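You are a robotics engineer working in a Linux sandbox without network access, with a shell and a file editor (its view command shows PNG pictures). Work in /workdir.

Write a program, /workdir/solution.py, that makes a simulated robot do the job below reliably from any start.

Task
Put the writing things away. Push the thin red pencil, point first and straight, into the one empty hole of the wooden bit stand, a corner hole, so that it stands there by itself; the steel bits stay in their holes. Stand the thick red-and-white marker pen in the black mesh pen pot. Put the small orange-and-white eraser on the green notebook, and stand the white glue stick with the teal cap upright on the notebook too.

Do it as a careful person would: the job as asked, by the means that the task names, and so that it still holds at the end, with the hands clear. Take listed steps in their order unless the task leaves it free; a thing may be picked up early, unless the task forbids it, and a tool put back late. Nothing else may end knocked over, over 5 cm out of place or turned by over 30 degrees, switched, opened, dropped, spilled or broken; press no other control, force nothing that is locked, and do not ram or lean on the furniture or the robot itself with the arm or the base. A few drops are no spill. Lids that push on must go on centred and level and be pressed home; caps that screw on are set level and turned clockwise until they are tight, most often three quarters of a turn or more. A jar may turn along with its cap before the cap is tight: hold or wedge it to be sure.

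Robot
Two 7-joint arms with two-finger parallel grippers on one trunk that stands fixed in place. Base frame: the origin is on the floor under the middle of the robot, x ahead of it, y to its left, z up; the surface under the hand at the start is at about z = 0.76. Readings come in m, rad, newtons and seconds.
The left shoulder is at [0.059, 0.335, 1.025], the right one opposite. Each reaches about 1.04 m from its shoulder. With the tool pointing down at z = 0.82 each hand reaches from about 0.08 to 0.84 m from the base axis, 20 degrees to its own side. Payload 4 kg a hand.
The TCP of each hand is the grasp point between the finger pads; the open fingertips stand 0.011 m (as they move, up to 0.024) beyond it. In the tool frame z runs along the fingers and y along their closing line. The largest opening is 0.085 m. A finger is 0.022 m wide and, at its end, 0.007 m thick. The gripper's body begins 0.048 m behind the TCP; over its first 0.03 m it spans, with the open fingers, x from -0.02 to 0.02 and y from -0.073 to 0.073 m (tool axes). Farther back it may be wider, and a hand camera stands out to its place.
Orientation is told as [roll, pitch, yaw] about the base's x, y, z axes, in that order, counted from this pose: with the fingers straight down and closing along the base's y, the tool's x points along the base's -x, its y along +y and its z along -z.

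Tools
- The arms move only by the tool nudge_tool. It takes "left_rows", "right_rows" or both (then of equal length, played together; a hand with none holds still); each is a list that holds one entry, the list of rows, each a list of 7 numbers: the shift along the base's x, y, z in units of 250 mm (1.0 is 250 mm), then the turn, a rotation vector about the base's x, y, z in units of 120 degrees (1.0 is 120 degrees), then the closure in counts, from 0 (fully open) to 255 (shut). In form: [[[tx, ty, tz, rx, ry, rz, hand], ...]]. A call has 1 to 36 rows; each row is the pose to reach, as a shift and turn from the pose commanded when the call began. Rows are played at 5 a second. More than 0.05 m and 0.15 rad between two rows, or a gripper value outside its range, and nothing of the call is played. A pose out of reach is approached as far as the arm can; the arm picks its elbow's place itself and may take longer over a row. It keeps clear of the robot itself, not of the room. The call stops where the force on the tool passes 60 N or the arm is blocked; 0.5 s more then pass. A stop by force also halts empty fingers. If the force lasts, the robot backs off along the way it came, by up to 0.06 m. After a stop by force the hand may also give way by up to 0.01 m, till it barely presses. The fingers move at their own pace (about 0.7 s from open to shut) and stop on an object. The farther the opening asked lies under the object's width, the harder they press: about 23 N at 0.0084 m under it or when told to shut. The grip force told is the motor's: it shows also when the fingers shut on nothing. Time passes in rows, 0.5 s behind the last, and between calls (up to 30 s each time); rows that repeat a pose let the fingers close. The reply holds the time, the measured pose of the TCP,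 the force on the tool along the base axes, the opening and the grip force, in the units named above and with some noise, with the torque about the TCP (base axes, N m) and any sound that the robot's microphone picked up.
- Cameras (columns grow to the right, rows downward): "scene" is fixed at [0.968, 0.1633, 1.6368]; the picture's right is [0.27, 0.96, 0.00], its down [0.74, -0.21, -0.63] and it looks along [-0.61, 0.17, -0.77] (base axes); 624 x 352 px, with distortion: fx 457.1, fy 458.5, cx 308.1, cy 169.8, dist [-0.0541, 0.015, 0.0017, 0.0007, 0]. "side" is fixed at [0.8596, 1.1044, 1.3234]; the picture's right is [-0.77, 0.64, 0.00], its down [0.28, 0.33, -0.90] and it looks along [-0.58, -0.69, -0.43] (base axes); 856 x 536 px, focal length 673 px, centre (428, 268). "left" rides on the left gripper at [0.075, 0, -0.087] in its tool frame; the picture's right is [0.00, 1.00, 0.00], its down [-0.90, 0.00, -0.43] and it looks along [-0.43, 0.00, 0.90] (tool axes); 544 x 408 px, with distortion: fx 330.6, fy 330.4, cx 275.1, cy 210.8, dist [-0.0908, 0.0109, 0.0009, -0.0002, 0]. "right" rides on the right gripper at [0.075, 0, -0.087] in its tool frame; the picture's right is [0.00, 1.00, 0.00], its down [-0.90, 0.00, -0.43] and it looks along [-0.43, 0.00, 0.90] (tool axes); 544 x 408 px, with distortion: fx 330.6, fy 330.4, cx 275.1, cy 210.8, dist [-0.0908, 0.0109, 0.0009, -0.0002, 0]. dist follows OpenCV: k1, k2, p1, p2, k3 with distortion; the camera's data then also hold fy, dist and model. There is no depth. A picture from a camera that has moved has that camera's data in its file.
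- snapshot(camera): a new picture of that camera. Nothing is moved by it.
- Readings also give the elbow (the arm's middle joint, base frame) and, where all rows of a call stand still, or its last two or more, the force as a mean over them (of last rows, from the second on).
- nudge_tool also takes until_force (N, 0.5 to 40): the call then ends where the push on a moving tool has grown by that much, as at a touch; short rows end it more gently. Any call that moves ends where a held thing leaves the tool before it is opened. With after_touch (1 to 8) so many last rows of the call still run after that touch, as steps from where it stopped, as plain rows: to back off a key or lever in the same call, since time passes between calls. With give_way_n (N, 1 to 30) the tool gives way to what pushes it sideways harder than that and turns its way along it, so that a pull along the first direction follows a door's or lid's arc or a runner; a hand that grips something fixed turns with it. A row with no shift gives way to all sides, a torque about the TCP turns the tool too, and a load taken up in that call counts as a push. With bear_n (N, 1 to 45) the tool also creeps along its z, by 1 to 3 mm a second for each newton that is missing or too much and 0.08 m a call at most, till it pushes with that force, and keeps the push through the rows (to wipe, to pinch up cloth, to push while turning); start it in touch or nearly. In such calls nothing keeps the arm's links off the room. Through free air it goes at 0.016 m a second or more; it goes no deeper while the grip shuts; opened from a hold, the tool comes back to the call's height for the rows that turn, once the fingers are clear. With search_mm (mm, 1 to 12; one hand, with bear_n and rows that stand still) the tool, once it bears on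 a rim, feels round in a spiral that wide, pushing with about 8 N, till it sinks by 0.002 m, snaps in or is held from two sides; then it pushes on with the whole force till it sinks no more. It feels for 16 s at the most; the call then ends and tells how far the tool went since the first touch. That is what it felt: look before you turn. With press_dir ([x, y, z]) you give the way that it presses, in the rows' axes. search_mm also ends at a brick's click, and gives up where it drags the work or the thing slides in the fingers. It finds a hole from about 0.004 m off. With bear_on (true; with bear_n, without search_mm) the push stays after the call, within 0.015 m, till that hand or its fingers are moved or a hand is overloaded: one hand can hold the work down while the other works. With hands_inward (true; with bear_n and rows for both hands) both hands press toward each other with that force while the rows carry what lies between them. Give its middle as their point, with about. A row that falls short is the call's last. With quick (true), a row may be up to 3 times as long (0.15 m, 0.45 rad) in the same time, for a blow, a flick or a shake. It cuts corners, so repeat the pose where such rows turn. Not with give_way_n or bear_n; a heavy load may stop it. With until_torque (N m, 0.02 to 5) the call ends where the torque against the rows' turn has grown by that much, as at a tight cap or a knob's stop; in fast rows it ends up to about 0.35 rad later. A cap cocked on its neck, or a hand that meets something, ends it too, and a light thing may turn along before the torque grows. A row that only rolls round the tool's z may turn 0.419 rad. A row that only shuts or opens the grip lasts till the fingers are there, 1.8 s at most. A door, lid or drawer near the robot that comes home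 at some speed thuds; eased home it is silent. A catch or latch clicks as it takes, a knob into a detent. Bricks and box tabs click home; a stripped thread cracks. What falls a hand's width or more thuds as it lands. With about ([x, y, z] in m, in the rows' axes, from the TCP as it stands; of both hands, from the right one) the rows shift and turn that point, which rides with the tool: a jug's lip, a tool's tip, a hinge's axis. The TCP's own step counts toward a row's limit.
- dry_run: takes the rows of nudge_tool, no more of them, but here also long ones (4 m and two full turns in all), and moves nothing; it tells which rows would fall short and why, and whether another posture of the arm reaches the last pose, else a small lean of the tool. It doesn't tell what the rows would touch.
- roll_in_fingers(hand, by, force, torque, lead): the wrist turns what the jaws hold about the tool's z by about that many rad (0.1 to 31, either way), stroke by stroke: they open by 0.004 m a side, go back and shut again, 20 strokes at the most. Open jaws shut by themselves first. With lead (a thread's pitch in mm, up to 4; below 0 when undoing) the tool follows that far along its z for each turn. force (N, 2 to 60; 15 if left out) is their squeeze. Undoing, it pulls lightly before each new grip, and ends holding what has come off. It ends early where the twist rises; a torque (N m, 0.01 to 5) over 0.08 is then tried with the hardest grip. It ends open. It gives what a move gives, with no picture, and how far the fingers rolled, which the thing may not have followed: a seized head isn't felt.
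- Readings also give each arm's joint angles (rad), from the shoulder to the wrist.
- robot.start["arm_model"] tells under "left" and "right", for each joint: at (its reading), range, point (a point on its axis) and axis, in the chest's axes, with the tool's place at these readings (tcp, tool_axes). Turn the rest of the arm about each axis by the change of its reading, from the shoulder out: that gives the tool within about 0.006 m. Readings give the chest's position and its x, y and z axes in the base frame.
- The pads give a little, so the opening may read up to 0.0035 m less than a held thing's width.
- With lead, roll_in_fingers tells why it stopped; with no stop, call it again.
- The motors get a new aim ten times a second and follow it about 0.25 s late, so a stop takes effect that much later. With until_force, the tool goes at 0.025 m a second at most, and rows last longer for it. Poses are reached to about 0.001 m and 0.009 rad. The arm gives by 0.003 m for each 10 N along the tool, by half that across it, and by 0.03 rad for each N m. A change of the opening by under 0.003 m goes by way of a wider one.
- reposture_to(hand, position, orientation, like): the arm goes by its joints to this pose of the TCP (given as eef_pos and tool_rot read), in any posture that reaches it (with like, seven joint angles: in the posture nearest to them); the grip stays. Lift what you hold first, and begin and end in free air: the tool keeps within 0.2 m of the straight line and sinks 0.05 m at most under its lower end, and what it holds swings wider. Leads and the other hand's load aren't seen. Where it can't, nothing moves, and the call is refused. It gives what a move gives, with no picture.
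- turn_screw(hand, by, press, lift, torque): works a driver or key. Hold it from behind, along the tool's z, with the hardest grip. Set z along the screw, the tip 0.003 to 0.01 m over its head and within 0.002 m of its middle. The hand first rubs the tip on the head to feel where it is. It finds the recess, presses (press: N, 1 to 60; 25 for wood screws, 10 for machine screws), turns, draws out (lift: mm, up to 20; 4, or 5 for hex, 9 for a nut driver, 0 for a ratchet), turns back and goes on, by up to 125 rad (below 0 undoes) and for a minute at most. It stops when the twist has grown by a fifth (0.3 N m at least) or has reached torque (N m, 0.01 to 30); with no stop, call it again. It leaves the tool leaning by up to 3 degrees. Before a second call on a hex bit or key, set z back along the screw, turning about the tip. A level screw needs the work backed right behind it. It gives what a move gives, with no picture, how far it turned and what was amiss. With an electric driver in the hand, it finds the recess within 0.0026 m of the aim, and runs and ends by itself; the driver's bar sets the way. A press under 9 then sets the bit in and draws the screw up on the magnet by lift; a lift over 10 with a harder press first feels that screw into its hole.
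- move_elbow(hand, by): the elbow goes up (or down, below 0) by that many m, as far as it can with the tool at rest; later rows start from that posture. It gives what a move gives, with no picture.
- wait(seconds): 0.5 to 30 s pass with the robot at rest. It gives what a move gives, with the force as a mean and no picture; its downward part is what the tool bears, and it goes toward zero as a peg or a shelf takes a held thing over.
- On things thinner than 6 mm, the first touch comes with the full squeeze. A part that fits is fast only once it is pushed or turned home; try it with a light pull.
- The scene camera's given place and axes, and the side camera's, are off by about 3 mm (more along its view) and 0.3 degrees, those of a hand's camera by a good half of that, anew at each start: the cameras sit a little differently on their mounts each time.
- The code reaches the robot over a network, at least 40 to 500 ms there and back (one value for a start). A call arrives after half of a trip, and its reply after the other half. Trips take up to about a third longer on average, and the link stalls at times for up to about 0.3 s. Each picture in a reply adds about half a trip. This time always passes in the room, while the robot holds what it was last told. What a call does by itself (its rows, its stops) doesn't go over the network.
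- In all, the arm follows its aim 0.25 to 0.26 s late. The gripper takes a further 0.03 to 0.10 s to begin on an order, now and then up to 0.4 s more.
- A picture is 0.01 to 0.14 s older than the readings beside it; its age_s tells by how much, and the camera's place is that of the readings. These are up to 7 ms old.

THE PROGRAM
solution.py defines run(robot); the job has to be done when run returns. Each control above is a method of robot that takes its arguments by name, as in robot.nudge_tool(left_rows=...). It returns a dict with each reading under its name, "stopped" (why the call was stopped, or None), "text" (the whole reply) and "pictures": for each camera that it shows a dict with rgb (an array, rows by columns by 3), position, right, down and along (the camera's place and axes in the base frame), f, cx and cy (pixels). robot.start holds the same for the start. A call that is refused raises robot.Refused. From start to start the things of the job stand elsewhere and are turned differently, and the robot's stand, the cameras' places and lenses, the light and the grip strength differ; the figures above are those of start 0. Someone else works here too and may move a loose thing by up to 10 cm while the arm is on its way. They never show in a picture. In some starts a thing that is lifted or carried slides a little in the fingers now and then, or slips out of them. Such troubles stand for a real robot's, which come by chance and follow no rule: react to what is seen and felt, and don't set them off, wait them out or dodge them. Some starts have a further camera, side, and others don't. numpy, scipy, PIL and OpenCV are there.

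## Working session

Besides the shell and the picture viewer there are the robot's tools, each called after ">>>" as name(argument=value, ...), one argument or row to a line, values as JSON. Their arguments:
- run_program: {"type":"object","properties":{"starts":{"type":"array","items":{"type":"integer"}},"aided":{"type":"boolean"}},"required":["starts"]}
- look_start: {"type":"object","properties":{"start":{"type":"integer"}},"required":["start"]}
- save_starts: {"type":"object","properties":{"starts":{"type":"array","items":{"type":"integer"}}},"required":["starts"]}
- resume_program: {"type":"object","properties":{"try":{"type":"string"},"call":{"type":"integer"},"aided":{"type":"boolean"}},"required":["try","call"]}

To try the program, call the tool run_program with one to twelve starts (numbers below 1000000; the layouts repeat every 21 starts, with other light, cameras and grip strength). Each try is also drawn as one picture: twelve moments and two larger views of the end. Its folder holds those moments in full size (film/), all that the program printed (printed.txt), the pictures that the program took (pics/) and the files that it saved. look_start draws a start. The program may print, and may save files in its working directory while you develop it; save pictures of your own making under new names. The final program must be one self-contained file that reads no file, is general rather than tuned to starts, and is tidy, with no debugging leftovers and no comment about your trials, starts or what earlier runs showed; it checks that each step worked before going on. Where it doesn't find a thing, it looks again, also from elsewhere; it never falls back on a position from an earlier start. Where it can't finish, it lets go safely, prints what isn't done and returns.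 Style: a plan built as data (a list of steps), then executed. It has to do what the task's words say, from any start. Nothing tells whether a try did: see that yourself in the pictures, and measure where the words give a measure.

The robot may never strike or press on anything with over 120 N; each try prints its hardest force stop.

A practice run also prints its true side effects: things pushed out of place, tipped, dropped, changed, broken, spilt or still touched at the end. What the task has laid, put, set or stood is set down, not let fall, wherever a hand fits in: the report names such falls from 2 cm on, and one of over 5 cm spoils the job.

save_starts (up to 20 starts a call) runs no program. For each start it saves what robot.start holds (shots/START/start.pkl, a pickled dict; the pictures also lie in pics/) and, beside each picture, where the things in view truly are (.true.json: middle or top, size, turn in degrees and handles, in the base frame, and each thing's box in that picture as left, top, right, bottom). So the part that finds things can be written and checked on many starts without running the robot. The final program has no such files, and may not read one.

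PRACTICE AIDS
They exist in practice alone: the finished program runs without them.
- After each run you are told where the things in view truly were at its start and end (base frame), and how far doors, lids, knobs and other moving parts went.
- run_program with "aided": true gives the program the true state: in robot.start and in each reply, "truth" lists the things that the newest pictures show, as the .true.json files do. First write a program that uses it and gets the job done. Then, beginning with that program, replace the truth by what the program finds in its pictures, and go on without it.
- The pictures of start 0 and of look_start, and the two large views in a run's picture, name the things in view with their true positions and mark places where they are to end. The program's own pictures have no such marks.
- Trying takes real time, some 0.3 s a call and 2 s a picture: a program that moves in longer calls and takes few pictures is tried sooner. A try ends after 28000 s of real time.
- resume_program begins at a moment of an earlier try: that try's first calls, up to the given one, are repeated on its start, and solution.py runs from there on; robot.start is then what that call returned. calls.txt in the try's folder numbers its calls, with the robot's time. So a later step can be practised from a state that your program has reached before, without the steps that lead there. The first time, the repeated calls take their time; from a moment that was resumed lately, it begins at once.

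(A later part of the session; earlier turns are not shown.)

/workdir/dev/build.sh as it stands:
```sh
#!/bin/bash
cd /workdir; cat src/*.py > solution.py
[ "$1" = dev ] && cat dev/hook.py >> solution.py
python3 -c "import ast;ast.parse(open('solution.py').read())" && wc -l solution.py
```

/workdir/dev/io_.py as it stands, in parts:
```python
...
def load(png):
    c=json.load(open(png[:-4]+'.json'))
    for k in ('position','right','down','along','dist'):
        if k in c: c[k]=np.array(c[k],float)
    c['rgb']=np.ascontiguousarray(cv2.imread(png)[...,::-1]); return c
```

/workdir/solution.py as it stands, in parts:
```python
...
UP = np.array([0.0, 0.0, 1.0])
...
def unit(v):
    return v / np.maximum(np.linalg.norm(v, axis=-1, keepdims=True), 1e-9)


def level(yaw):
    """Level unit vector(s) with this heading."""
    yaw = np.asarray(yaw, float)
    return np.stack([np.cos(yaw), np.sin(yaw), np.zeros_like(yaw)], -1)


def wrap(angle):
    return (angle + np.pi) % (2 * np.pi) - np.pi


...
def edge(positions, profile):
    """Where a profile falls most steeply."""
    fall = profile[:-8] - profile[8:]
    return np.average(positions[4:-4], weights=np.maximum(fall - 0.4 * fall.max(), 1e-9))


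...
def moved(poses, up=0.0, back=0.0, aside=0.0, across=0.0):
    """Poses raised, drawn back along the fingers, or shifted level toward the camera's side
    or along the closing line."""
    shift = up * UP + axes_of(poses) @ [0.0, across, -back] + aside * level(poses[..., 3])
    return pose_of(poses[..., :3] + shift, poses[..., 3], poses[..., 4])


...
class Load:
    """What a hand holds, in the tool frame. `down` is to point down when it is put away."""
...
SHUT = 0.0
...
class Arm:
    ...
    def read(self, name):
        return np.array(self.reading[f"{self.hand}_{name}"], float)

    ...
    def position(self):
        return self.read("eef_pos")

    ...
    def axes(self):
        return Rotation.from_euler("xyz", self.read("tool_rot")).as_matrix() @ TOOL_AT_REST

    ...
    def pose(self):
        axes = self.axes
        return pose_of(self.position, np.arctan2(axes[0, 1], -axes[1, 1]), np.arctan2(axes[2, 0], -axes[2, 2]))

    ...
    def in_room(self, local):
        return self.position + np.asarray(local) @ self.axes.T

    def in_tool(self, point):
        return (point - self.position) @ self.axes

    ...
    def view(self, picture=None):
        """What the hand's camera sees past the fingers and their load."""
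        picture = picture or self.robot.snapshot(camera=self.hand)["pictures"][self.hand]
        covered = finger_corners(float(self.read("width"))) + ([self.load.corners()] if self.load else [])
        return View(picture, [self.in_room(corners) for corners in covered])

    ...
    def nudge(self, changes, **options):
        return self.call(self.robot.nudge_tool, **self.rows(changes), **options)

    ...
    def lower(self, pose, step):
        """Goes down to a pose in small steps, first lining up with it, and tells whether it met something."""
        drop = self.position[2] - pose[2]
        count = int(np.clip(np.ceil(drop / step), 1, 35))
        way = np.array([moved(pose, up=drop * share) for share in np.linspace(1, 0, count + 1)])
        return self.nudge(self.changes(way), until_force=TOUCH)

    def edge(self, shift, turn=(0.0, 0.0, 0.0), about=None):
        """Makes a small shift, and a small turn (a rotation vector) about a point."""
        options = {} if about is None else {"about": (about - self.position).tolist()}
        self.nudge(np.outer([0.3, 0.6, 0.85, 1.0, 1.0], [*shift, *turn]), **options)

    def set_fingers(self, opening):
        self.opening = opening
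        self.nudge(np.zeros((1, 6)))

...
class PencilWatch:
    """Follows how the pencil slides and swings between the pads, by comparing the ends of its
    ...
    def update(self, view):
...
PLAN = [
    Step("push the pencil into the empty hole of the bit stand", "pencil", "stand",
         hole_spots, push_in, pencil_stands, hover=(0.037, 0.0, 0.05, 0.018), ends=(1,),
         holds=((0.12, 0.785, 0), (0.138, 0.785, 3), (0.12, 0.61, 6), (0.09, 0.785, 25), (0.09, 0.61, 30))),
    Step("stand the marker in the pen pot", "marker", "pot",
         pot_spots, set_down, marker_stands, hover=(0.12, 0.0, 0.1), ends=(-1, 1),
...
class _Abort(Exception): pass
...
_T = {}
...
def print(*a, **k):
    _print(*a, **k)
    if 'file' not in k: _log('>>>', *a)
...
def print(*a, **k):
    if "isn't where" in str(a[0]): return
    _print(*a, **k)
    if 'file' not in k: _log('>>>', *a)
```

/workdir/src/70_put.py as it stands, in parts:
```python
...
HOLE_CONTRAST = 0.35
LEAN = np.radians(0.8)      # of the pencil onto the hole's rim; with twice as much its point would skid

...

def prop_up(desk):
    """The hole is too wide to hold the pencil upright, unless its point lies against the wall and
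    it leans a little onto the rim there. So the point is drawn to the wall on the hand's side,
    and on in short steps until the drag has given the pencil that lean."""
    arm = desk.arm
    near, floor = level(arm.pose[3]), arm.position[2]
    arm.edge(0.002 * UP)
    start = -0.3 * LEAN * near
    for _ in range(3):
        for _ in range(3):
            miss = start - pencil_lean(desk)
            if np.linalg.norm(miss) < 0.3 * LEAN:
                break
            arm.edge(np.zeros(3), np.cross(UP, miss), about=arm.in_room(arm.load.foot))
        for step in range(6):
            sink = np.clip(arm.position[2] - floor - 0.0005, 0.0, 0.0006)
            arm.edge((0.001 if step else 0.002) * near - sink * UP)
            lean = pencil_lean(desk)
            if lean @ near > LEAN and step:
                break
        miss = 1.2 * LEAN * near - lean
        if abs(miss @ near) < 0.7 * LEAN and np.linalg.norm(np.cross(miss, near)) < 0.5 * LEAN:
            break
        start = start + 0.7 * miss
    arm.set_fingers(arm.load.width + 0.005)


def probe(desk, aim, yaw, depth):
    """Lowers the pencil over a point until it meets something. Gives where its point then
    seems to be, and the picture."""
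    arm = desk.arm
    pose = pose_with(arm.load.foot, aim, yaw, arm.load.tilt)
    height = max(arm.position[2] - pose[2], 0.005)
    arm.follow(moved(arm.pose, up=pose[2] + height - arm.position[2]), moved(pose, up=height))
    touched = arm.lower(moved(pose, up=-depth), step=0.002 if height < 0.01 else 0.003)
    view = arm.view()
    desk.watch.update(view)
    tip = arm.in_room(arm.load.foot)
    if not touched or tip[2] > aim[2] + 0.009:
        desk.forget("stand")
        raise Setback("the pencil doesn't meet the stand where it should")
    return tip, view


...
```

```bash
cd /workdir && cat > dev/ed.py <<'E'
def sub(p, old, new, n=1):
    p='/workdir/'+p; s=open(p).read(); assert s.count(old)>=1, (p, old); open(p,'w').write(s.replace(old,new) if n==0 else s.replace(old,new,n))
def between(p, a, b, new):
    p='/workdir/'+p; s=open(p).read(); i=s.index(a); j=s.index(b,i) if b else len(s); open(p,'w').write(s[:i]+new+s[j:])
E
cp src/70_put.py dev/70_put_X.py; python3 - <<'E'
import sys; sys.path.insert(0,'/workdir/dev')
from ed import *
between('src/70_put.py','def prop_up(','def probe(','''def prop_up(desk):
    """The hole is too wide to hold the pencil upright, unless its point lies against the wall and
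    it leans a little onto the rim there. So the pencil is tilted toward one pad and drawn that
    way until the give of the pads keeps it pressed to the wall."""
    arm = desk.arm
    floor, sideways = arm.position[2], arm.axes[:, 1] * [1, 1, 0]
    arm.edge(0.002 * UP)
    lean = pencil_lean(desk)
    sideways *= np.copysign(1.0, lean @ sideways)
    start = 0.6 * LEAN * sideways
    for _ in range(5):
        if np.linalg.norm(start - lean) > 0.15 * LEAN:
            arm.edge(np.zeros(3), np.cross(UP, start - lean), about=arm.in_room(arm.load.foot))
        arm.edge(0.0038 * sideways + (floor + 0.001 - arm.position[2]) * UP)
        lean = pencil_lean(desk)
        miss = LEAN * sideways - lean
        if abs(miss @ sideways) < 0.4 * LEAN and np.linalg.norm(np.cross(miss, sideways)) < 0.25 * LEAN:
            break
        start = lean + 0.8 * miss
    arm.set_fingers(arm.load.width + 0.005)


''')
sub('src/70_put.py','LEAN = np.radians(0.8) ','LEAN = np.radians(1.6) ')
E
cat > dev/hook_pencil.py <<'E'

# ---- repeated releases in place
_su = prop_up; _res = []; _rng = np.random.default_rng(1)
def _d(): return (np.array(_T['pencil']['centre']) - _T['hole']['top']) * 1e3
def _true(arm, lat):
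    near = level(arm.pose[3]); d = wrap(np.radians(_T['pencil']['yaw'] + 180) - arm.pose[3])
    return abs(lat) * np.cos(d) / max(abs(np.sin(d)), 0.1)
def _lean(desk):
    l = np.degrees(_pl(desk)); near = level(desk.arm.pose[3]); return l @ near, l @ np.cross(UP, near)
_pl = pencil_lean
def pencil_lean(desk):
    l = _pl(desk); _res.append(np.degrees(l)); return l
def prop_up(desk):
    arm = desk.arm; floor = arm.position[2]; w = arm.load.width; out = []
    for k in range(9):
        near = level(arm.pose[3]); side = np.cross(UP, near)
        _res.clear(); _su(desk); l = _res[-1]; s = f"n{len(_res)-1} {l@side:.1f}/{l@near:.1f}[{_true(arm, l@side):.1f}]z{(arm.position[2]-floor)*1e3:.1f}"
        try:
            arm.set_fingers(w + 0.016); arm.nudge(np.zeros((8, 6))); lat = _lean(desk)[1]
        except Setback: lat = 9
        fell = np.linalg.norm(_d()[:2]) > 9; inp = _true(arm, lat)
        s += f">{lat:.1f}[{inp:.1f}]" + (f" FELL({_d()@near:.0f},{_d()@side:.0f})" if fell else " PAD" if abs(lat - l @ side) > 2.6 else "")
        out.append(s)
        if fell: break
        arm.set_fingers(SHUT); lat = _lean(desk)[1]; inp = _true(arm, lat) + _rng.normal() * 0.15
        up = unit(UP + np.radians(lat * side + inp * near)); d = -up @ arm.axes
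        tip = np.array(_T['hole']['top']); tip[2] = arm.in_room(arm.load.foot)[2]
        arm.load = Load('pencil', arm.in_tool(tip + 0.086 * up) * [1, 0, 1], d * [1, 0, 1], d * [1, 0, 1], w); desk.watch = PencilWatch(arm); desk.watch.update(arm.view())
        arm.edge(0.002 * UP); arm.edge(-np.sign(lat) * 0.002 * side, np.cross(UP, -np.radians(1.15 * lat * side)), about=arm.in_room(arm.load.foot))
        arm.lower(moved(arm.pose, up=-0.005), step=0.002); floor = arm.position[2]
    print(' | '.join(out)); raise _Abort()
del PLAN[1:]
TRIES = 3; _LIMIT = 260
E
dev/build.sh dev && cat dev/hook_pencil.py >> solution.py
```

```text
1658 solution.py
```

>>> run_program(
  starts=[3,10,33,5],
  aided=true,
)

```text
start 3: the program ran to its end; ended at 68 s after 37 calls; force stops 0; side effects: pencil is still touched; picture: runs/029_start3/film.png
truly, at the start (base frame, m): pencil middle [0.58, -0.014, 0.764], turned -135.0 degrees; stand hole for the size eight star bit top [0.697, -0.021, 0.77], turned -135.0 degrees; marker pen middle [0.721, 0.127, 0.769], turned -135.0 degrees; pen pot middle [0.354, -0.182, 0.809], turned 43.0 degrees; eraser middle [0.873, 0.152, 0.766], turned -66.0 degrees; notebook middle [0.964, -0.115, 0.766], turned -150.0 degrees; glue stick middle [0.535, -0.183, 0.808], turned -143.0 degrees; size twenty star bit middle [0.646, -0.071, 0.783], turned -45.0 degrees; small cross bit middle [0.629, -0.088, 0.783], turned -45.0 degrees; size fifteen star bit middle [0.663, -0.054, 0.783], turned -45.0 degrees; bit stand middle [0.672, -0.064, 0.769], turned -135.0 degrees; four millimetre hex bit middle [0.664, -0.09, 0.783], turned -45.0 degrees; three millimetre hex bit middle [0.681, -0.073, 0.783], turned -45.0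 degrees; narrow flat bit middle [0.647, -0.107, 0.783], turned -45.0 degrees; two and a half millimetre hex bit middle [0.698, -0.056, 0.783], turned -45.0 degrees
truly, at the end (base frame, m): pencil middle [0.698, -0.03, 0.856], turned 101.0 degrees; stand hole for the size eight star bit top [0.697, -0.021, 0.77], turned -135.0 degrees; marker pen middle [0.721, 0.127, 0.769], turned -135.0 degrees; pen pot middle [0.354, -0.182, 0.809], turned 43.0 degrees; eraser middle [0.873, 0.152, 0.766], turned -66.0 degrees; notebook middle [0.964, -0.115, 0.766], turned -150.0 degrees; glue stick middle [0.535, -0.183, 0.808], turned -143.0 degrees; size ten star bit middle [0.68, -0.038, 0.783], turned -45.0 degrees; size fifteen star bit middle [0.663, -0.055, 0.783], turned -45.0 degrees; two and a half millimetre hex bit middle [0.698, -0.056, 0.783], turned -45.0 degrees; two millimetre hex bit middle [0.715, -0.039, 0.783], turned -45.0 degrees; three millimetre hex bit middle [0.681, -0.073, 0.783], turned -45.0 degrees; size twenty star bit middle [0.646, -0.071, 0.783], turned -45.0 degrees; four millimetre hex bit middle [0.664, -0.09, 0.783], turned -45.0 degrees; bit stand middle [0.672, -0.064, 0.769], turned -135.0 degrees; narrow flat bit middle [0.647, -0.107, 0.783], turned -45.0 degrees
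n1 1.9/0.0[-0.2]z0.6>5.7[-1.1] FELL(-1,9)
ABORT

start 10: the program ran to its end; ended at 90 s after 69 calls; force stops 0; side effects: none; picture: runs/029_start10/film.png
truly, at the start (base frame, m): pencil middle [0.52, -0.15, 0.764], turned -90.0 degrees; stand hole for the size eight star bit top [0.607, -0.072, 0.77], turned -90.0 degrees; marker pen middle [0.52, 0.05, 0.769], turned -90.0 degrees; pen pot middle [0.476, -0.353, 0.809], turned -156.0 degrees; eraser middle [0.654, 0.412, 0.766], turned 15.0 degrees; notebook middle [0.797, 0.076, 0.766], turned 80.0 degrees; glue stick middle [0.519, -0.44, 0.808], turned 6.0 degrees; small cross bit middle [0.607, -0.168, 0.783], turned 0.0 degrees; size twenty star bit middle [0.607, -0.144, 0.783], turned 0.0 degrees; size fifteen star bit middle [0.607, -0.12, 0.783], turned 0.0 degrees; size ten star bit middle [0.607, -0.096, 0.783], turned 0.0 degrees; four millimetre hex bit middle [0.633, -0.144, 0.783], turned 0.0 degrees; narrow flat bit middle [0.633, -0.168, 0.783], turned 0.0 degrees; three millimetre hex bit middle [0.633, -0.12, 0.783], turned 0.0 degrees; bit stand middle [0.62, -0.12, 0.769], turned -90.0 degrees; two and a half millimetre hex bit middle [0.633, -0.096, 0.783], turned 0.0 degrees
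truly, at the end (base frame, m): pencil middle [0.614, -0.074, 0.856], turned 164.0 degrees; stand hole for the size eight star bit top [0.605, -0.071, 0.77], turned -89.0 degrees; marker pen middle [0.52, 0.05, 0.769], turned -90.0 degrees; pen pot middle [0.476, -0.353, 0.809], turned -156.0 degrees; eraser middle [0.654, 0.412, 0.766], turned 15.0 degrees; notebook middle [0.797, 0.076, 0.766], turned 80.0 degrees; glue stick middle [0.519, -0.44, 0.808], turned 6.0 degrees; size ten star bit middle [0.606, -0.094, 0.783], turned 1.0 degrees; size fifteen star bit middle [0.606, -0.119, 0.783], turned 1.0 degrees; two and a half millimetre hex bit middle [0.631, -0.094, 0.783], turned 1.0 degrees; two millimetre hex bit middle [0.631, -0.07, 0.783], turned 1.0 degrees; three millimetre hex bit middle [0.632, -0.119, 0.783], turned 1.0 degrees; size twenty star bit middle [0.607, -0.143, 0.783], turned 1.0 degrees; bit stand middle [0.619, -0.119, 0.769], turned -89.0 degrees; four millimetre hex bit middle [0.632, -0.143, 0.783], turned 1.0 degrees; small cross bit middle [0.607, -0.168, 0.783], turned 1.0 degrees
n1 1.4/-0.1[-0.1]z1.4>5.6[1.5] PAD | n2 -1.8/-0.1[-0.0]z0.6>-1.8[-0.0] | n1 1.3/0.2[-0.1]z1.3>5.4[-2.9] FELL(-4,8)
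ABORT

start 33: the program ran to its end; ended at 110 s after 77 calls; force stops 0; side effects: pencil is still touched; picture: runs/029_start33/film.png
truly, at the start (base frame, m): pencil middle [0.32, 0.45, 0.764], turned -90.0 degrees; stand hole for the size eight star bit top [0.407, 0.528, 0.77], turned -90.0 degrees; marker pen middle [0.32, 0.65, 0.769], turned -90.0 degrees; pen pot middle [0.33, 0.221, 0.809], turned 152.0 degrees; eraser middle [0.355, 0.925, 0.766], turned -94.0 degrees; notebook middle [0.676, 0.694, 0.766], turned 113.0 degrees; glue stick middle [0.441, 0.154, 0.808], turned 51.0 degrees; small cross bit middle [0.407, 0.432, 0.783], turned 0.0 degrees; size twenty star bit middle [0.407, 0.456, 0.783], turned 0.0 degrees; size fifteen star bit middle [0.407, 0.48, 0.783], turned 0.0 degrees; size ten star bit middle [0.407, 0.504, 0.783], turned 0.0 degrees; four millimetre hex bit middle [0.433, 0.456, 0.783], turned 0.0 degrees; narrow flat bit middle [0.433, 0.432, 0.783], turned 0.0 degrees; three millimetre hex bit middle [0.433, 0.48, 0.783], turned 0.0 degrees; two and a half millimetre hex bit middle [0.433, 0.504, 0.783], turned 0.0 degrees; bit stand middle [0.42, 0.48, 0.769], turned -90.0 degrees
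truly, at the end (base frame, m): pencil middle [0.394, 0.526, 0.856], turned 14.0 degrees; stand hole for the size eight star bit top [0.403, 0.528, 0.77], turned -88.0 degrees; marker pen middle [0.32, 0.65, 0.769], turned -90.0 degrees; pen pot middle [0.33, 0.221, 0.809], turned 152.0 degrees; eraser middle [0.355, 0.925, 0.766], turned -94.0 degrees; notebook middle [0.676, 0.694, 0.766], turned 113.0 degrees; glue stick middle [0.441, 0.154, 0.808], turned 51.0 degrees; two millimetre hex bit middle [0.429, 0.529, 0.783], turned 2.0 degrees; size ten star bit middle [0.404, 0.504, 0.783], turned 2.0 degrees; two and a half millimetre hex bit middle [0.43, 0.505, 0.783], turned 2.0 degrees; size fifteen star bit middle [0.405, 0.48, 0.783], turned 2.0 degrees; three millimetre hex bit middle [0.431, 0.481, 0.783], turned 2.0 degrees; bit stand middle [0.418, 0.481, 0.769], turned -88.0 degrees; size twenty star bit middle [0.406, 0.457, 0.783], turned 2.0 degrees; four millimetre hex bit middle [0.432, 0.457, 0.783], turned 2.0 degrees; small cross bit middle [0.406, 0.433, 0.783], turned 2.0 degrees
n1 1.4/0.1[0.4]z1.4>2.4[0.2] | n1 -1.5/-0.1[0.3]z0.8>-5.7[-0.6] PAD | n3 2.2/0.3[0.2]z1.9>6.5[0.1] FELL(0,9)
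ABORT

start 5: the program ran to its end; ended at 47 s after 34 calls; force stops 0; side effects: pencil is still touched; picture: runs/029_start5/film.png
truly, at the start (base frame, m): pencil middle [0.37, 0.4, 0.764], turned -90.0 degrees; stand hole for the size eight star bit top [0.457, 0.478, 0.77], turned -90.0 degrees; marker pen middle [0.37, 0.6, 0.769], turned -90.0 degrees; pen pot middle [0.458, 0.158, 0.809], turned 9.0 degrees; eraser middle [0.438, 0.936, 0.766], turned -68.0 degrees; notebook middle [0.543, 0.717, 0.766], turned -9.0 degrees; glue stick middle [0.3, 0.142, 0.808], turned 18.0 degrees; size ten star bit middle [0.457, 0.454, 0.783], turned 0.0 degrees; size fifteen star bit middle [0.457, 0.43, 0.783], turned 0.0 degrees; size twenty star bit middle [0.457, 0.406, 0.783], turned 0.0 degrees; small cross bit middle [0.457, 0.382, 0.783], turned 0.0 degrees; two and a half millimetre hex bit middle [0.483, 0.454, 0.783], turned 0.0 degrees; two millimetre hex bit middle [0.483, 0.478, 0.783], turned 0.0 degrees; three millimetre hex bit middle [0.483, 0.43, 0.783], turned 0.0 degrees; four millimetre hex bit middle [0.483, 0.406, 0.783], turned 0.0 degrees; bit stand middle [0.47, 0.43, 0.769], turned -90.0 degrees
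truly, at the end (base frame, m): pencil middle [0.463, 0.469, 0.856], turned 117.0 degrees; stand hole for the size eight star bit top [0.458, 0.478, 0.77], turned -90.0 degrees; marker pen middle [0.37, 0.6, 0.769], turned -90.0 degrees; pen pot middle [0.458, 0.158, 0.809], turned 9.0 degrees; eraser middle [0.438, 0.936, 0.766], turned -68.0 degrees; notebook middle [0.543, 0.717, 0.766], turned -9.0 degrees; glue stick middle [0.3, 0.142, 0.808], turned 18.0 degrees; size ten star bit middle [0.458, 0.454, 0.783], turned 0.0 degrees; size fifteen star bit middle [0.458, 0.43, 0.783], turned 0.0 degrees; two and a half millimetre hex bit middle [0.484, 0.454, 0.783], turned 0.0 degrees; three millimetre hex bit middle [0.484, 0.43, 0.783], turned 0.0 degrees; two millimetre hex bit middle [0.484, 0.478, 0.783], turned 0.0 degrees; size twenty star bit middle [0.458, 0.406, 0.783], turned 0.0 degrees; four millimetre hex bit middle [0.484, 0.406, 0.783], turned -1.0 degrees; bit stand middle [0.471, 0.43, 0.769], turned -90.0 degrees; small cross bit middle [0.457, 0.382, 0.783], turned -1.0 degrees
n1 1.8/0.1[0.5]z1.4>5.8[3.7] FELL(5,9)
ABORT
```

```bash
cd /workdir && wc -l src/*.py && cat src/00_head.py src/10_things.py src/20_vision.py
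```

```text
   54 src/00_head.py
  135 src/10_things.py
  163 src/20_vision.py
   37 src/25_pot.py
  119 src/26_stand.py
   97 src/28_hand.py
  132 src/30_model.py
  160 src/40_arm.py
  175 src/50_desk.py
  187 src/60_take.py
  204 src/70_put.py
   95 src/80_plan.py
 1558 total
"""Put the writing things away: pencil into the bit stand, marker into the pen pot,
eraser and glue stick onto the notebook.

Things are found by fitting small colour models to the pictures. Every move is chosen
with a model of the arm and of what stands on the table. The job itself is the list PLAN.
"""
import itertools
from contextlib import suppress
from dataclasses import dataclass, replace

import cv2
import numpy as np
from scipy.spatial.transform import Rotation
from scipy.stats import theilslopes

TABLE = 0.76
UP = np.array([0.0, 0.0, 1.0])
HANDS = ("left", "right")


class Setback(Exception):
    """A try at a step went wrong in a way that another try may mend."""


class Slipped(Setback):
    """The held thing has left the fingers."""


def unit(v):
    return v / np.maximum(np.linalg.norm(v, axis=-1, keepdims=True), 1e-9)


def level(yaw):
    """Level unit vector(s) with this heading."""
    yaw = np.asarray(yaw, float)
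    return np.stack([np.cos(yaw), np.sin(yaw), np.zeros_like(yaw)], -1)


def wrap(angle):
    return (angle + np.pi) % (2 * np.pi) - np.pi


def ramp(x, zero, one):
    return np.clip((x - zero) / (one - zero), 0.0, 1.0)


def apart(a, b):
    """Distance between two points as seen from above."""
    return float(np.hypot(a[0] - b[0], a[1] - b[1]))


def grid(*axes):
    return np.array(list(itertools.product(*axes)), float)


# ---------------------------------------------------------------- the things

@dataclass(frozen=True)
class Kind:
    """Size and looks of a thing. Its own x runs along its length; z points up or,
    on a round thing, toward the camera. A patch is (colour, wanted, weight, points)."""
    size: tuple
    round: bool = False
    key: str = ""           # the colour by which it is first noticed ...
    key_x: float = 0.0      # ... and where along its length that colour lies
    patches: tuple = ()
    sway: float = 0.0       # how far its top may lean out when it stands


def barrel(start, end, radius, count):
    """Points on the near side of a round thing."""
    return np.array([[x, radius * np.sin(a), radius * np.cos(a)]
                     for x in np.linspace(start, end, count) for a in (-0.75, 0.0, 0.75)])


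def flanks(start, end, offset, count):
    return grid(np.linspace(start, end, count), (-offset, offset), (0.0,))


def outline(start, end, half_width, heights, count=5):
    """Points round a rectangle."""
    sides = grid(np.linspace(start, end, count), (-half_width, half_width), heights)
    return np.vstack([sides, grid((start, end), (-half_width / 3, half_width / 3), heights)])


HOLES = grid((-0.048, -0.024, 0.0, 0.024, 0.048), (-0.013, 0.013), (0.0095,))
CORNER_HOLES = HOLES[np.abs(HOLES[:, 0]) > 0.04]
HOLE_DEPTH = 0.009
BIT_HEIGHT = 0.016          # above the stand
PAINT_END = 0.0714          # from the pencil's middle toward its point
POT_FLOOR = 0.005

KINDS = {
    "pencil": Kind((0.172, 0.0076, 0.0076), True, "red", 0.0, (
        ("red", True, 3.0, barrel(-0.055, 0.066, 0.003, 9)),
        ("red", True, 1.0, np.vstack([barrel(-0.061, -0.058, 0.003, 2), barrel(0.0695, 0.0725, 0.003, 2)])),
        ("red", False, 1.0, np.vstack([barrel(-0.068, -0.065, 0.003, 2), barrel(0.0765, 0.0795, 0.002, 2)])),
        ("red", False, 1.5, flanks(-0.055, 0.066, 0.008, 7)),
        ("white", True, 0.4, barrel(-0.074, -0.066, 0.002, 3)),
        ("pink", True, 0.3, barrel(-0.083, -0.080, 0.002, 2)),
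        ("tan", True, 0.4, barrel(0.077, 0.083, 0.001, 3))), 0.008),
    "marker": Kind((0.135, 0.018, 0.018), True, "red", 0.043, (
        ("red", True, 3.0, barrel(0.021, 0.064, 0.0085, 6)),
        ("white", True, 2.0, barrel(-0.056, 0.014, 0.008, 6)),
        ("red", True, 0.5, barrel(-0.065, -0.063, 0.005, 2)),
        ("red", False, 1.0, np.vstack([flanks(0.022, 0.064, 0.015, 4), flanks(0.076, 0.082, 0.003, 2)])),
        ("white", False, 0.3, flanks(-0.05, 0.01, 0.014, 4))), 0.045),
    "glue": Kind((0.097, 0.025, 0.025), True, "teal", 0.036, (
        ("teal", True, 3.0, np.vstack([barrel(0.016, 0.045, 0.0115, 4), flanks(0.018, 0.045, 0.010, 3),
                                       grid((0.047,), (0.0,), (-0.009, 0.0))])),
        ("teal", False, 1.5, np.vstack([flanks(0.018, 0.045, 0.018, 4), grid((0.055,), (-0.006, 0.006), (-0.016,))])),
        ("white", True, 0.8, np.vstack([barrel(-0.024, 0.008, 0.011, 4), barrel(-0.045, -0.040, 0.011, 2)])),
        ("white", False, 0.2, flanks(-0.044, 0.0, 0.018, 4)))),
    "eraser": Kind((0.062, 0.022, 0.012), False, "orange", -0.012, (
        ("orange", True, 3.0, outline(-0.029, 0.006, 0.009, (-0.004, 0.006), 4)),
        ("white", True, 2.0, outline(0.013, 0.028, 0.008, (0.006,), 3)),
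        ("orange", False, 1.5, outline(-0.043, 0.024, 0.022, (0.0,), 5)),
        ("white", False, 0.4, outline(0.012, 0.042, 0.021, (0.0,), 3)[[0, 1, 2, 3, 4, 5, 8, 9]]))),
    "notebook": Kind((0.21, 0.15, 0.013), False, "green", 0.0, (
        ("green", True, 2.0, outline(-0.100, 0.100, 0.068, (0.0065,), 7)),
        ("green", True, 1.0, grid(np.linspace(-0.08, 0.08, 5), (-0.045, 0.0, 0.045), (0.0065,))),
        ("green", False, 1.0, outline(-0.117, 0.117, 0.087, (0.0,), 7)))),
    "stand": Kind((0.128, 0.056, 0.019), False, "wood", 0.0, (
        ("wood", True, 2.0, outline(-0.061, 0.061, 0.0255, (0.0095,), 9)),
        ("wood", True, 1.0, grid((-0.058, -0.036, -0.012, 0.012, 0.036, 0.058), (-0.013, 0.0, 0.013), (0.0095,))),
        ("wood", False, 2.0, outline(-0.080, 0.080, 0.044, (0.0,), 7)),
        ("wood", False, 0.3, HOLES))),
    "pot": Kind((0.098, 0.08, 0.08), True),
}


@dataclass
class Thing:
    """Where a thing is: its middle and the direction of its length."""
    name: str
    centre: np.ndarray
    axis: np.ndarray
    score: float = 1.0

    @property
    def kind(self):
        return KINDS[self.name]

    @property
    def yaw(self):
        return float(np.arctan2(self.axis[1], self.axis[0]))

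    @property
    def upright(self):
        return abs(self.axis[2]) > 0.7

    @property
    def slope(self):
        """The sine of its lean, if it is upright."""
        return float(np.hypot(*self.axis[:2]))

    @property
    def height(self):
        return self.kind.size[0 if self.upright else 2]

    @property
    def top(self):
        return self.centre[2] + self.height / 2

    @property
    def foot(self):
        return self.centre[2] - self.height / 2

    @property
    def frame(self):
        """Axes of a thing that lies flat, as columns."""
        return np.column_stack([self.axis, np.cross(UP, self.axis), UP])

    def point(self, local):
        return self.centre + np.asarray(local) @ self.frame.T

    def inset(self, points):
        """How far points lie inside the outline of a thing that lies flat."""
        local = (np.asarray(points) - self.centre) @ self.frame
        return (np.array(self.kind.size[:2]) / 2 - np.abs(local[..., :2])).min(-1)



def outline_of(thing):
    """Points spread over a thing, to tell how much of it a picture shows."""
    length, width, _ = thing.kind.size
    spine = thing.centre + np.linspace(-0.5, 0.5, 7)[:, None] * length * thing.axis
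    sides = np.array([[1, 0, 0], [0, 1, 0]]) if thing.upright else thing.frame.T[1:2]
    return np.vstack([spine + way * width / 2 * side for side in sides for way in (-1, 1)])

# ---------------------------------------------------------------- seeing

FOUND = 0.62    # a fit this good counts as a sighting
UNSEEN = 0.55   # what a hidden point adds to a fit


def colour_maps(rgb):
    """For each colour name, how much each pixel looks like it (0 to 1)."""
    hue, sat, value = cv2.split(cv2.cvtColor(rgb.astype(np.float32) / 255, cv2.COLOR_RGB2HSV))
    hue = (hue + 60) % 360 - 60
    coloured = ramp(sat * value, 0.05, 0.11)

    def hues(low, high, soft):
        return ramp(hue, low - soft, low + soft) * ramp(hue, high + soft, high - soft) * coloured

    lit = ramp(value, 0.22, 0.36)
    maps = {
        "red": hues(-16, 15, 4) * ramp(sat, 0.38, 0.58),
        "pink": hues(-16, 17, 4) * ramp(sat, 0.18, 0.32) * lit,
        "orange": hues(15, 36, 3) * ramp(sat, 0.40, 0.56) * ramp(value, 0.36, 0.56),
        "tan": hues(20, 46, 4) * ramp(sat, 0.22, 0.40) * lit,
        "wood": hues(22, 42, 4) * ramp(sat, 0.22, 0.34) * ramp(sat, 0.82, 0.70) * ramp(value, 0.28, 0.44),
        "green": hues(85, 145, 8) * ramp(sat, 0.18, 0.30),
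        "teal": hues(155, 195, 6) * ramp(sat, 0.25, 0.42),
        "white": ramp(sat, 0.38, 0.24) * ramp(value, 0.15, 0.85),
    }
    return {name: image.astype(np.float32) for name, image in maps.items()}


def sample(image, pixels):
    """The image's values at pixel positions of any shape."""
    flat = np.clip(pixels, -9, 9999).reshape(-1, 2).astype(np.float32)
    padded = np.resize(flat, (len(flat) // 1024 + 1, 1024, 2))
    values = cv2.remap(image, padded, None, cv2.INTER_LINEAR, borderMode=cv2.BORDER_CONSTANT)
    return values.reshape(-1)[:len(flat)].reshape(pixels.shape[:-1])


class View:
    """A picture with its camera. `covered` lists corner sets of what blocks the view."""

    def __init__(self, picture, covered=()):
        self.rgb = np.asarray(picture["rgb"], np.uint8)
        self.eye = np.array(picture["position"], float)
        self.axes = np.array([picture[key] for key in ("right", "down", "along")], float)
        self.focal = np.array([picture["f"], picture.get("fy", picture["f"])], float)
        self.middle = np.array([picture["cx"], picture["cy"]], float)
        self.dist = np.array(picture.get("dist", np.zeros(5)), float)
        self.colour = colour_maps(self.rgb)
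        self.shade = np.log(self.rgb.astype(np.float32).mean(2) + 12)
        self.open = np.ones(self.rgb.shape[:2], np.float32)
        for corners in covered:
            hull = cv2.convexHull(np.round(self.project(corners, limit=9.0)).astype(np.int32))
            cv2.fillConvexPoly(self.open, hull, 0.0)

    def project(self, points, limit=1.3):
        local = (np.asarray(points) - self.eye) @ self.axes.T
        depth = np.maximum(local[..., 2], 1e-3)
        x, y = np.clip(local[..., 0] / depth, -limit, limit), np.clip(local[..., 1] / depth, -limit, limit)
        k1, k2, p1, p2 = self.dist[:4]
        r2 = np.minimum(x * x + y * y, 2.0)
        scale = 1 + r2 * (k1 + k2 * r2)
        u = x * scale + 2 * p1 * x * y + p2 * (r2 + 2 * x * x)
        v = y * scale + 2 * p2 * x * y + p1 * (r2 + 2 * y * y)
        return np.stack([u, v], -1) * self.focal + self.middle

    def rays(self, pixels):
        matrix = np.array([[self.focal[0], 0, self.middle[0]], [0, self.focal[1], self.middle[1]], [0, 0, 1]])
        flat = cv2.undistortPoints(np.array(pixels, float).reshape(-1, 1, 2), matrix, self.dist)[:, 0]
        return unit(np.column_stack([flat, np.ones(len(flat))]) @ self.axes)

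    def on_plane(self, pixels, z):
        rays = self.rays(pixels)
        return self.eye + rays * ((z - self.eye[2]) / np.minimum(rays[:, 2:], -1e-3))

    def shows(self, points):
        """The share of these points that is in the picture and not covered."""
        return float(sample(self.open, self.project(points)).mean())

    def match(self, kind, centres, axes, tops=UP):
        """How well the picture agrees (0 to 1) with a thing of this kind at each of many poses."""
        end_on = 0.0
        if kind.round:
            tops = self.eye - centres
            tops = tops - axes * (tops * axes).sum(-1, keepdims=True)
            end_on = ramp(np.linalg.norm(tops, axis=-1), 0.06, 0.025)
        tops = unit(np.broadcast_to(tops, centres.shape))
        frames = np.stack([axes, np.cross(tops, axes), tops], 1)
        total = 0.0
        for colour, wanted, weight, points in kind.patches:
            pixels = self.project(centres[:, None] + points @ frames)
            value, seen = sample(self.colour[colour], pixels), sample(self.open, pixels)
            agreement = (seen * (value if wanted else 1 - value) + (1 - seen) * UNSEEN).mean(1)
            if colour != kind.key:
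                agreement += end_on * (UNSEEN - agreement)
            total = total + weight * np.log(0.1 + 0.9 * agreement)
        return np.exp(total / sum(patch[2] for patch in kind.patches))


def climb(score, start, steps, shrinks=5):
    """Pattern search for the best parameters; `score` rates many sets at once."""
    best, moves = np.array(start, float), grid(*[(0, -1, 1)] * len(steps)) * steps
    for _ in range(40):
        scores = score(best + moves)
        index = int(np.argmax(scores))
        best = best + moves[index]
        if index == 0:
            moves, shrinks = moves / 2, shrinks - 1
            if shrinks == 0:
                break
    return best, float(scores[index])


def in_workspace(points):
    return (points[..., 0] > 0.15) & (points[..., 0] < 1.2) & (np.abs(points[..., 1]) < 1.2)


def find(view, name, support=TABLE, upright=0, near=None, within=0.15, avoid=()):
    """The best fit of a thing that rests at the height `support`, or None. It lies flat, or
    stands with its x pointing up (`upright` 1) or down (-1)."""
    kind = KINDS[name]
    z = support + kind.size[0 if upright else 2] / 2
    mask = (view.colour[kind.key] * view.open > 0.5).astype(np.uint8)
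    _, labels, stats, _ = cv2.connectedComponentsWithStats(mask)
    if len(rows) < 4:
        return None
    seeds = view.on_plane(np.column_stack([columns, rows]), z + upright * kind.key_x)
    pixel_area = (np.linalg.norm(seeds - view.eye, axis=1) / view.focal[0]) ** 2
    keep = in_workspace(seeds) & (stats[labels[rows, columns], cv2.CC_STAT_AREA] * pixel_area < 0.06)
    if near is not None:
        keep &= np.linalg.norm(seeds[:, :2] - near[:2], axis=1) < within + abs(kind.key_x)
    for place in avoid:
        keep &= np.linalg.norm(seeds[:, :2] - place[:2], axis=1) > kind.size[0] / 2
    if not keep.any():
        return None
    cell = max(0.005, kind.size[1] / 5)
    seeds = seeds[keep]
    seeds = seeds[np.unique(np.round(seeds[:, :2] / cell), axis=0, return_index=True)[1], :2]
    seeds = seeds[::len(seeds) // 700 + 1]
    yaws = [0.0] if upright else np.linspace(-np.pi, np.pi, 60 if name == "pencil" else 24, endpoint=False)

    def poses(params):
        axes = np.tile(upright * UP, (len(params), 1)) if upright else level(params[:, 2])
        return np.column_stack([params[:, :2], np.full(len(params), z)]), axes

    def score(params):
        return view.match(kind, *poses(params))

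    guesses = np.column_stack([np.repeat(seeds, len(yaws), 0), np.tile(yaws, len(seeds))])
    if not upright:
        guesses[:, :2] -= kind.key_x * level(guesses[:, 2])[:, :2]
    scores = score(guesses)
    fits = []
    for _ in range(4):
        guess = guesses[np.argmax(scores)]
        fits.append(climb(score, guess, [0.004, 0.004, 0.06]))
        alike = np.linalg.norm(guesses[:, :2] - guess[:2], axis=1) < 0.03
        scores[alike & (np.abs(wrap(guesses[:, 2] - guess[2])) < 0.8)] = 0.0
    params, quality = max(fits, key=lambda fit: fit[1])
    centres, axes = poses(params[None])
    return Thing(name, centres[0], axes[0], quality)
```

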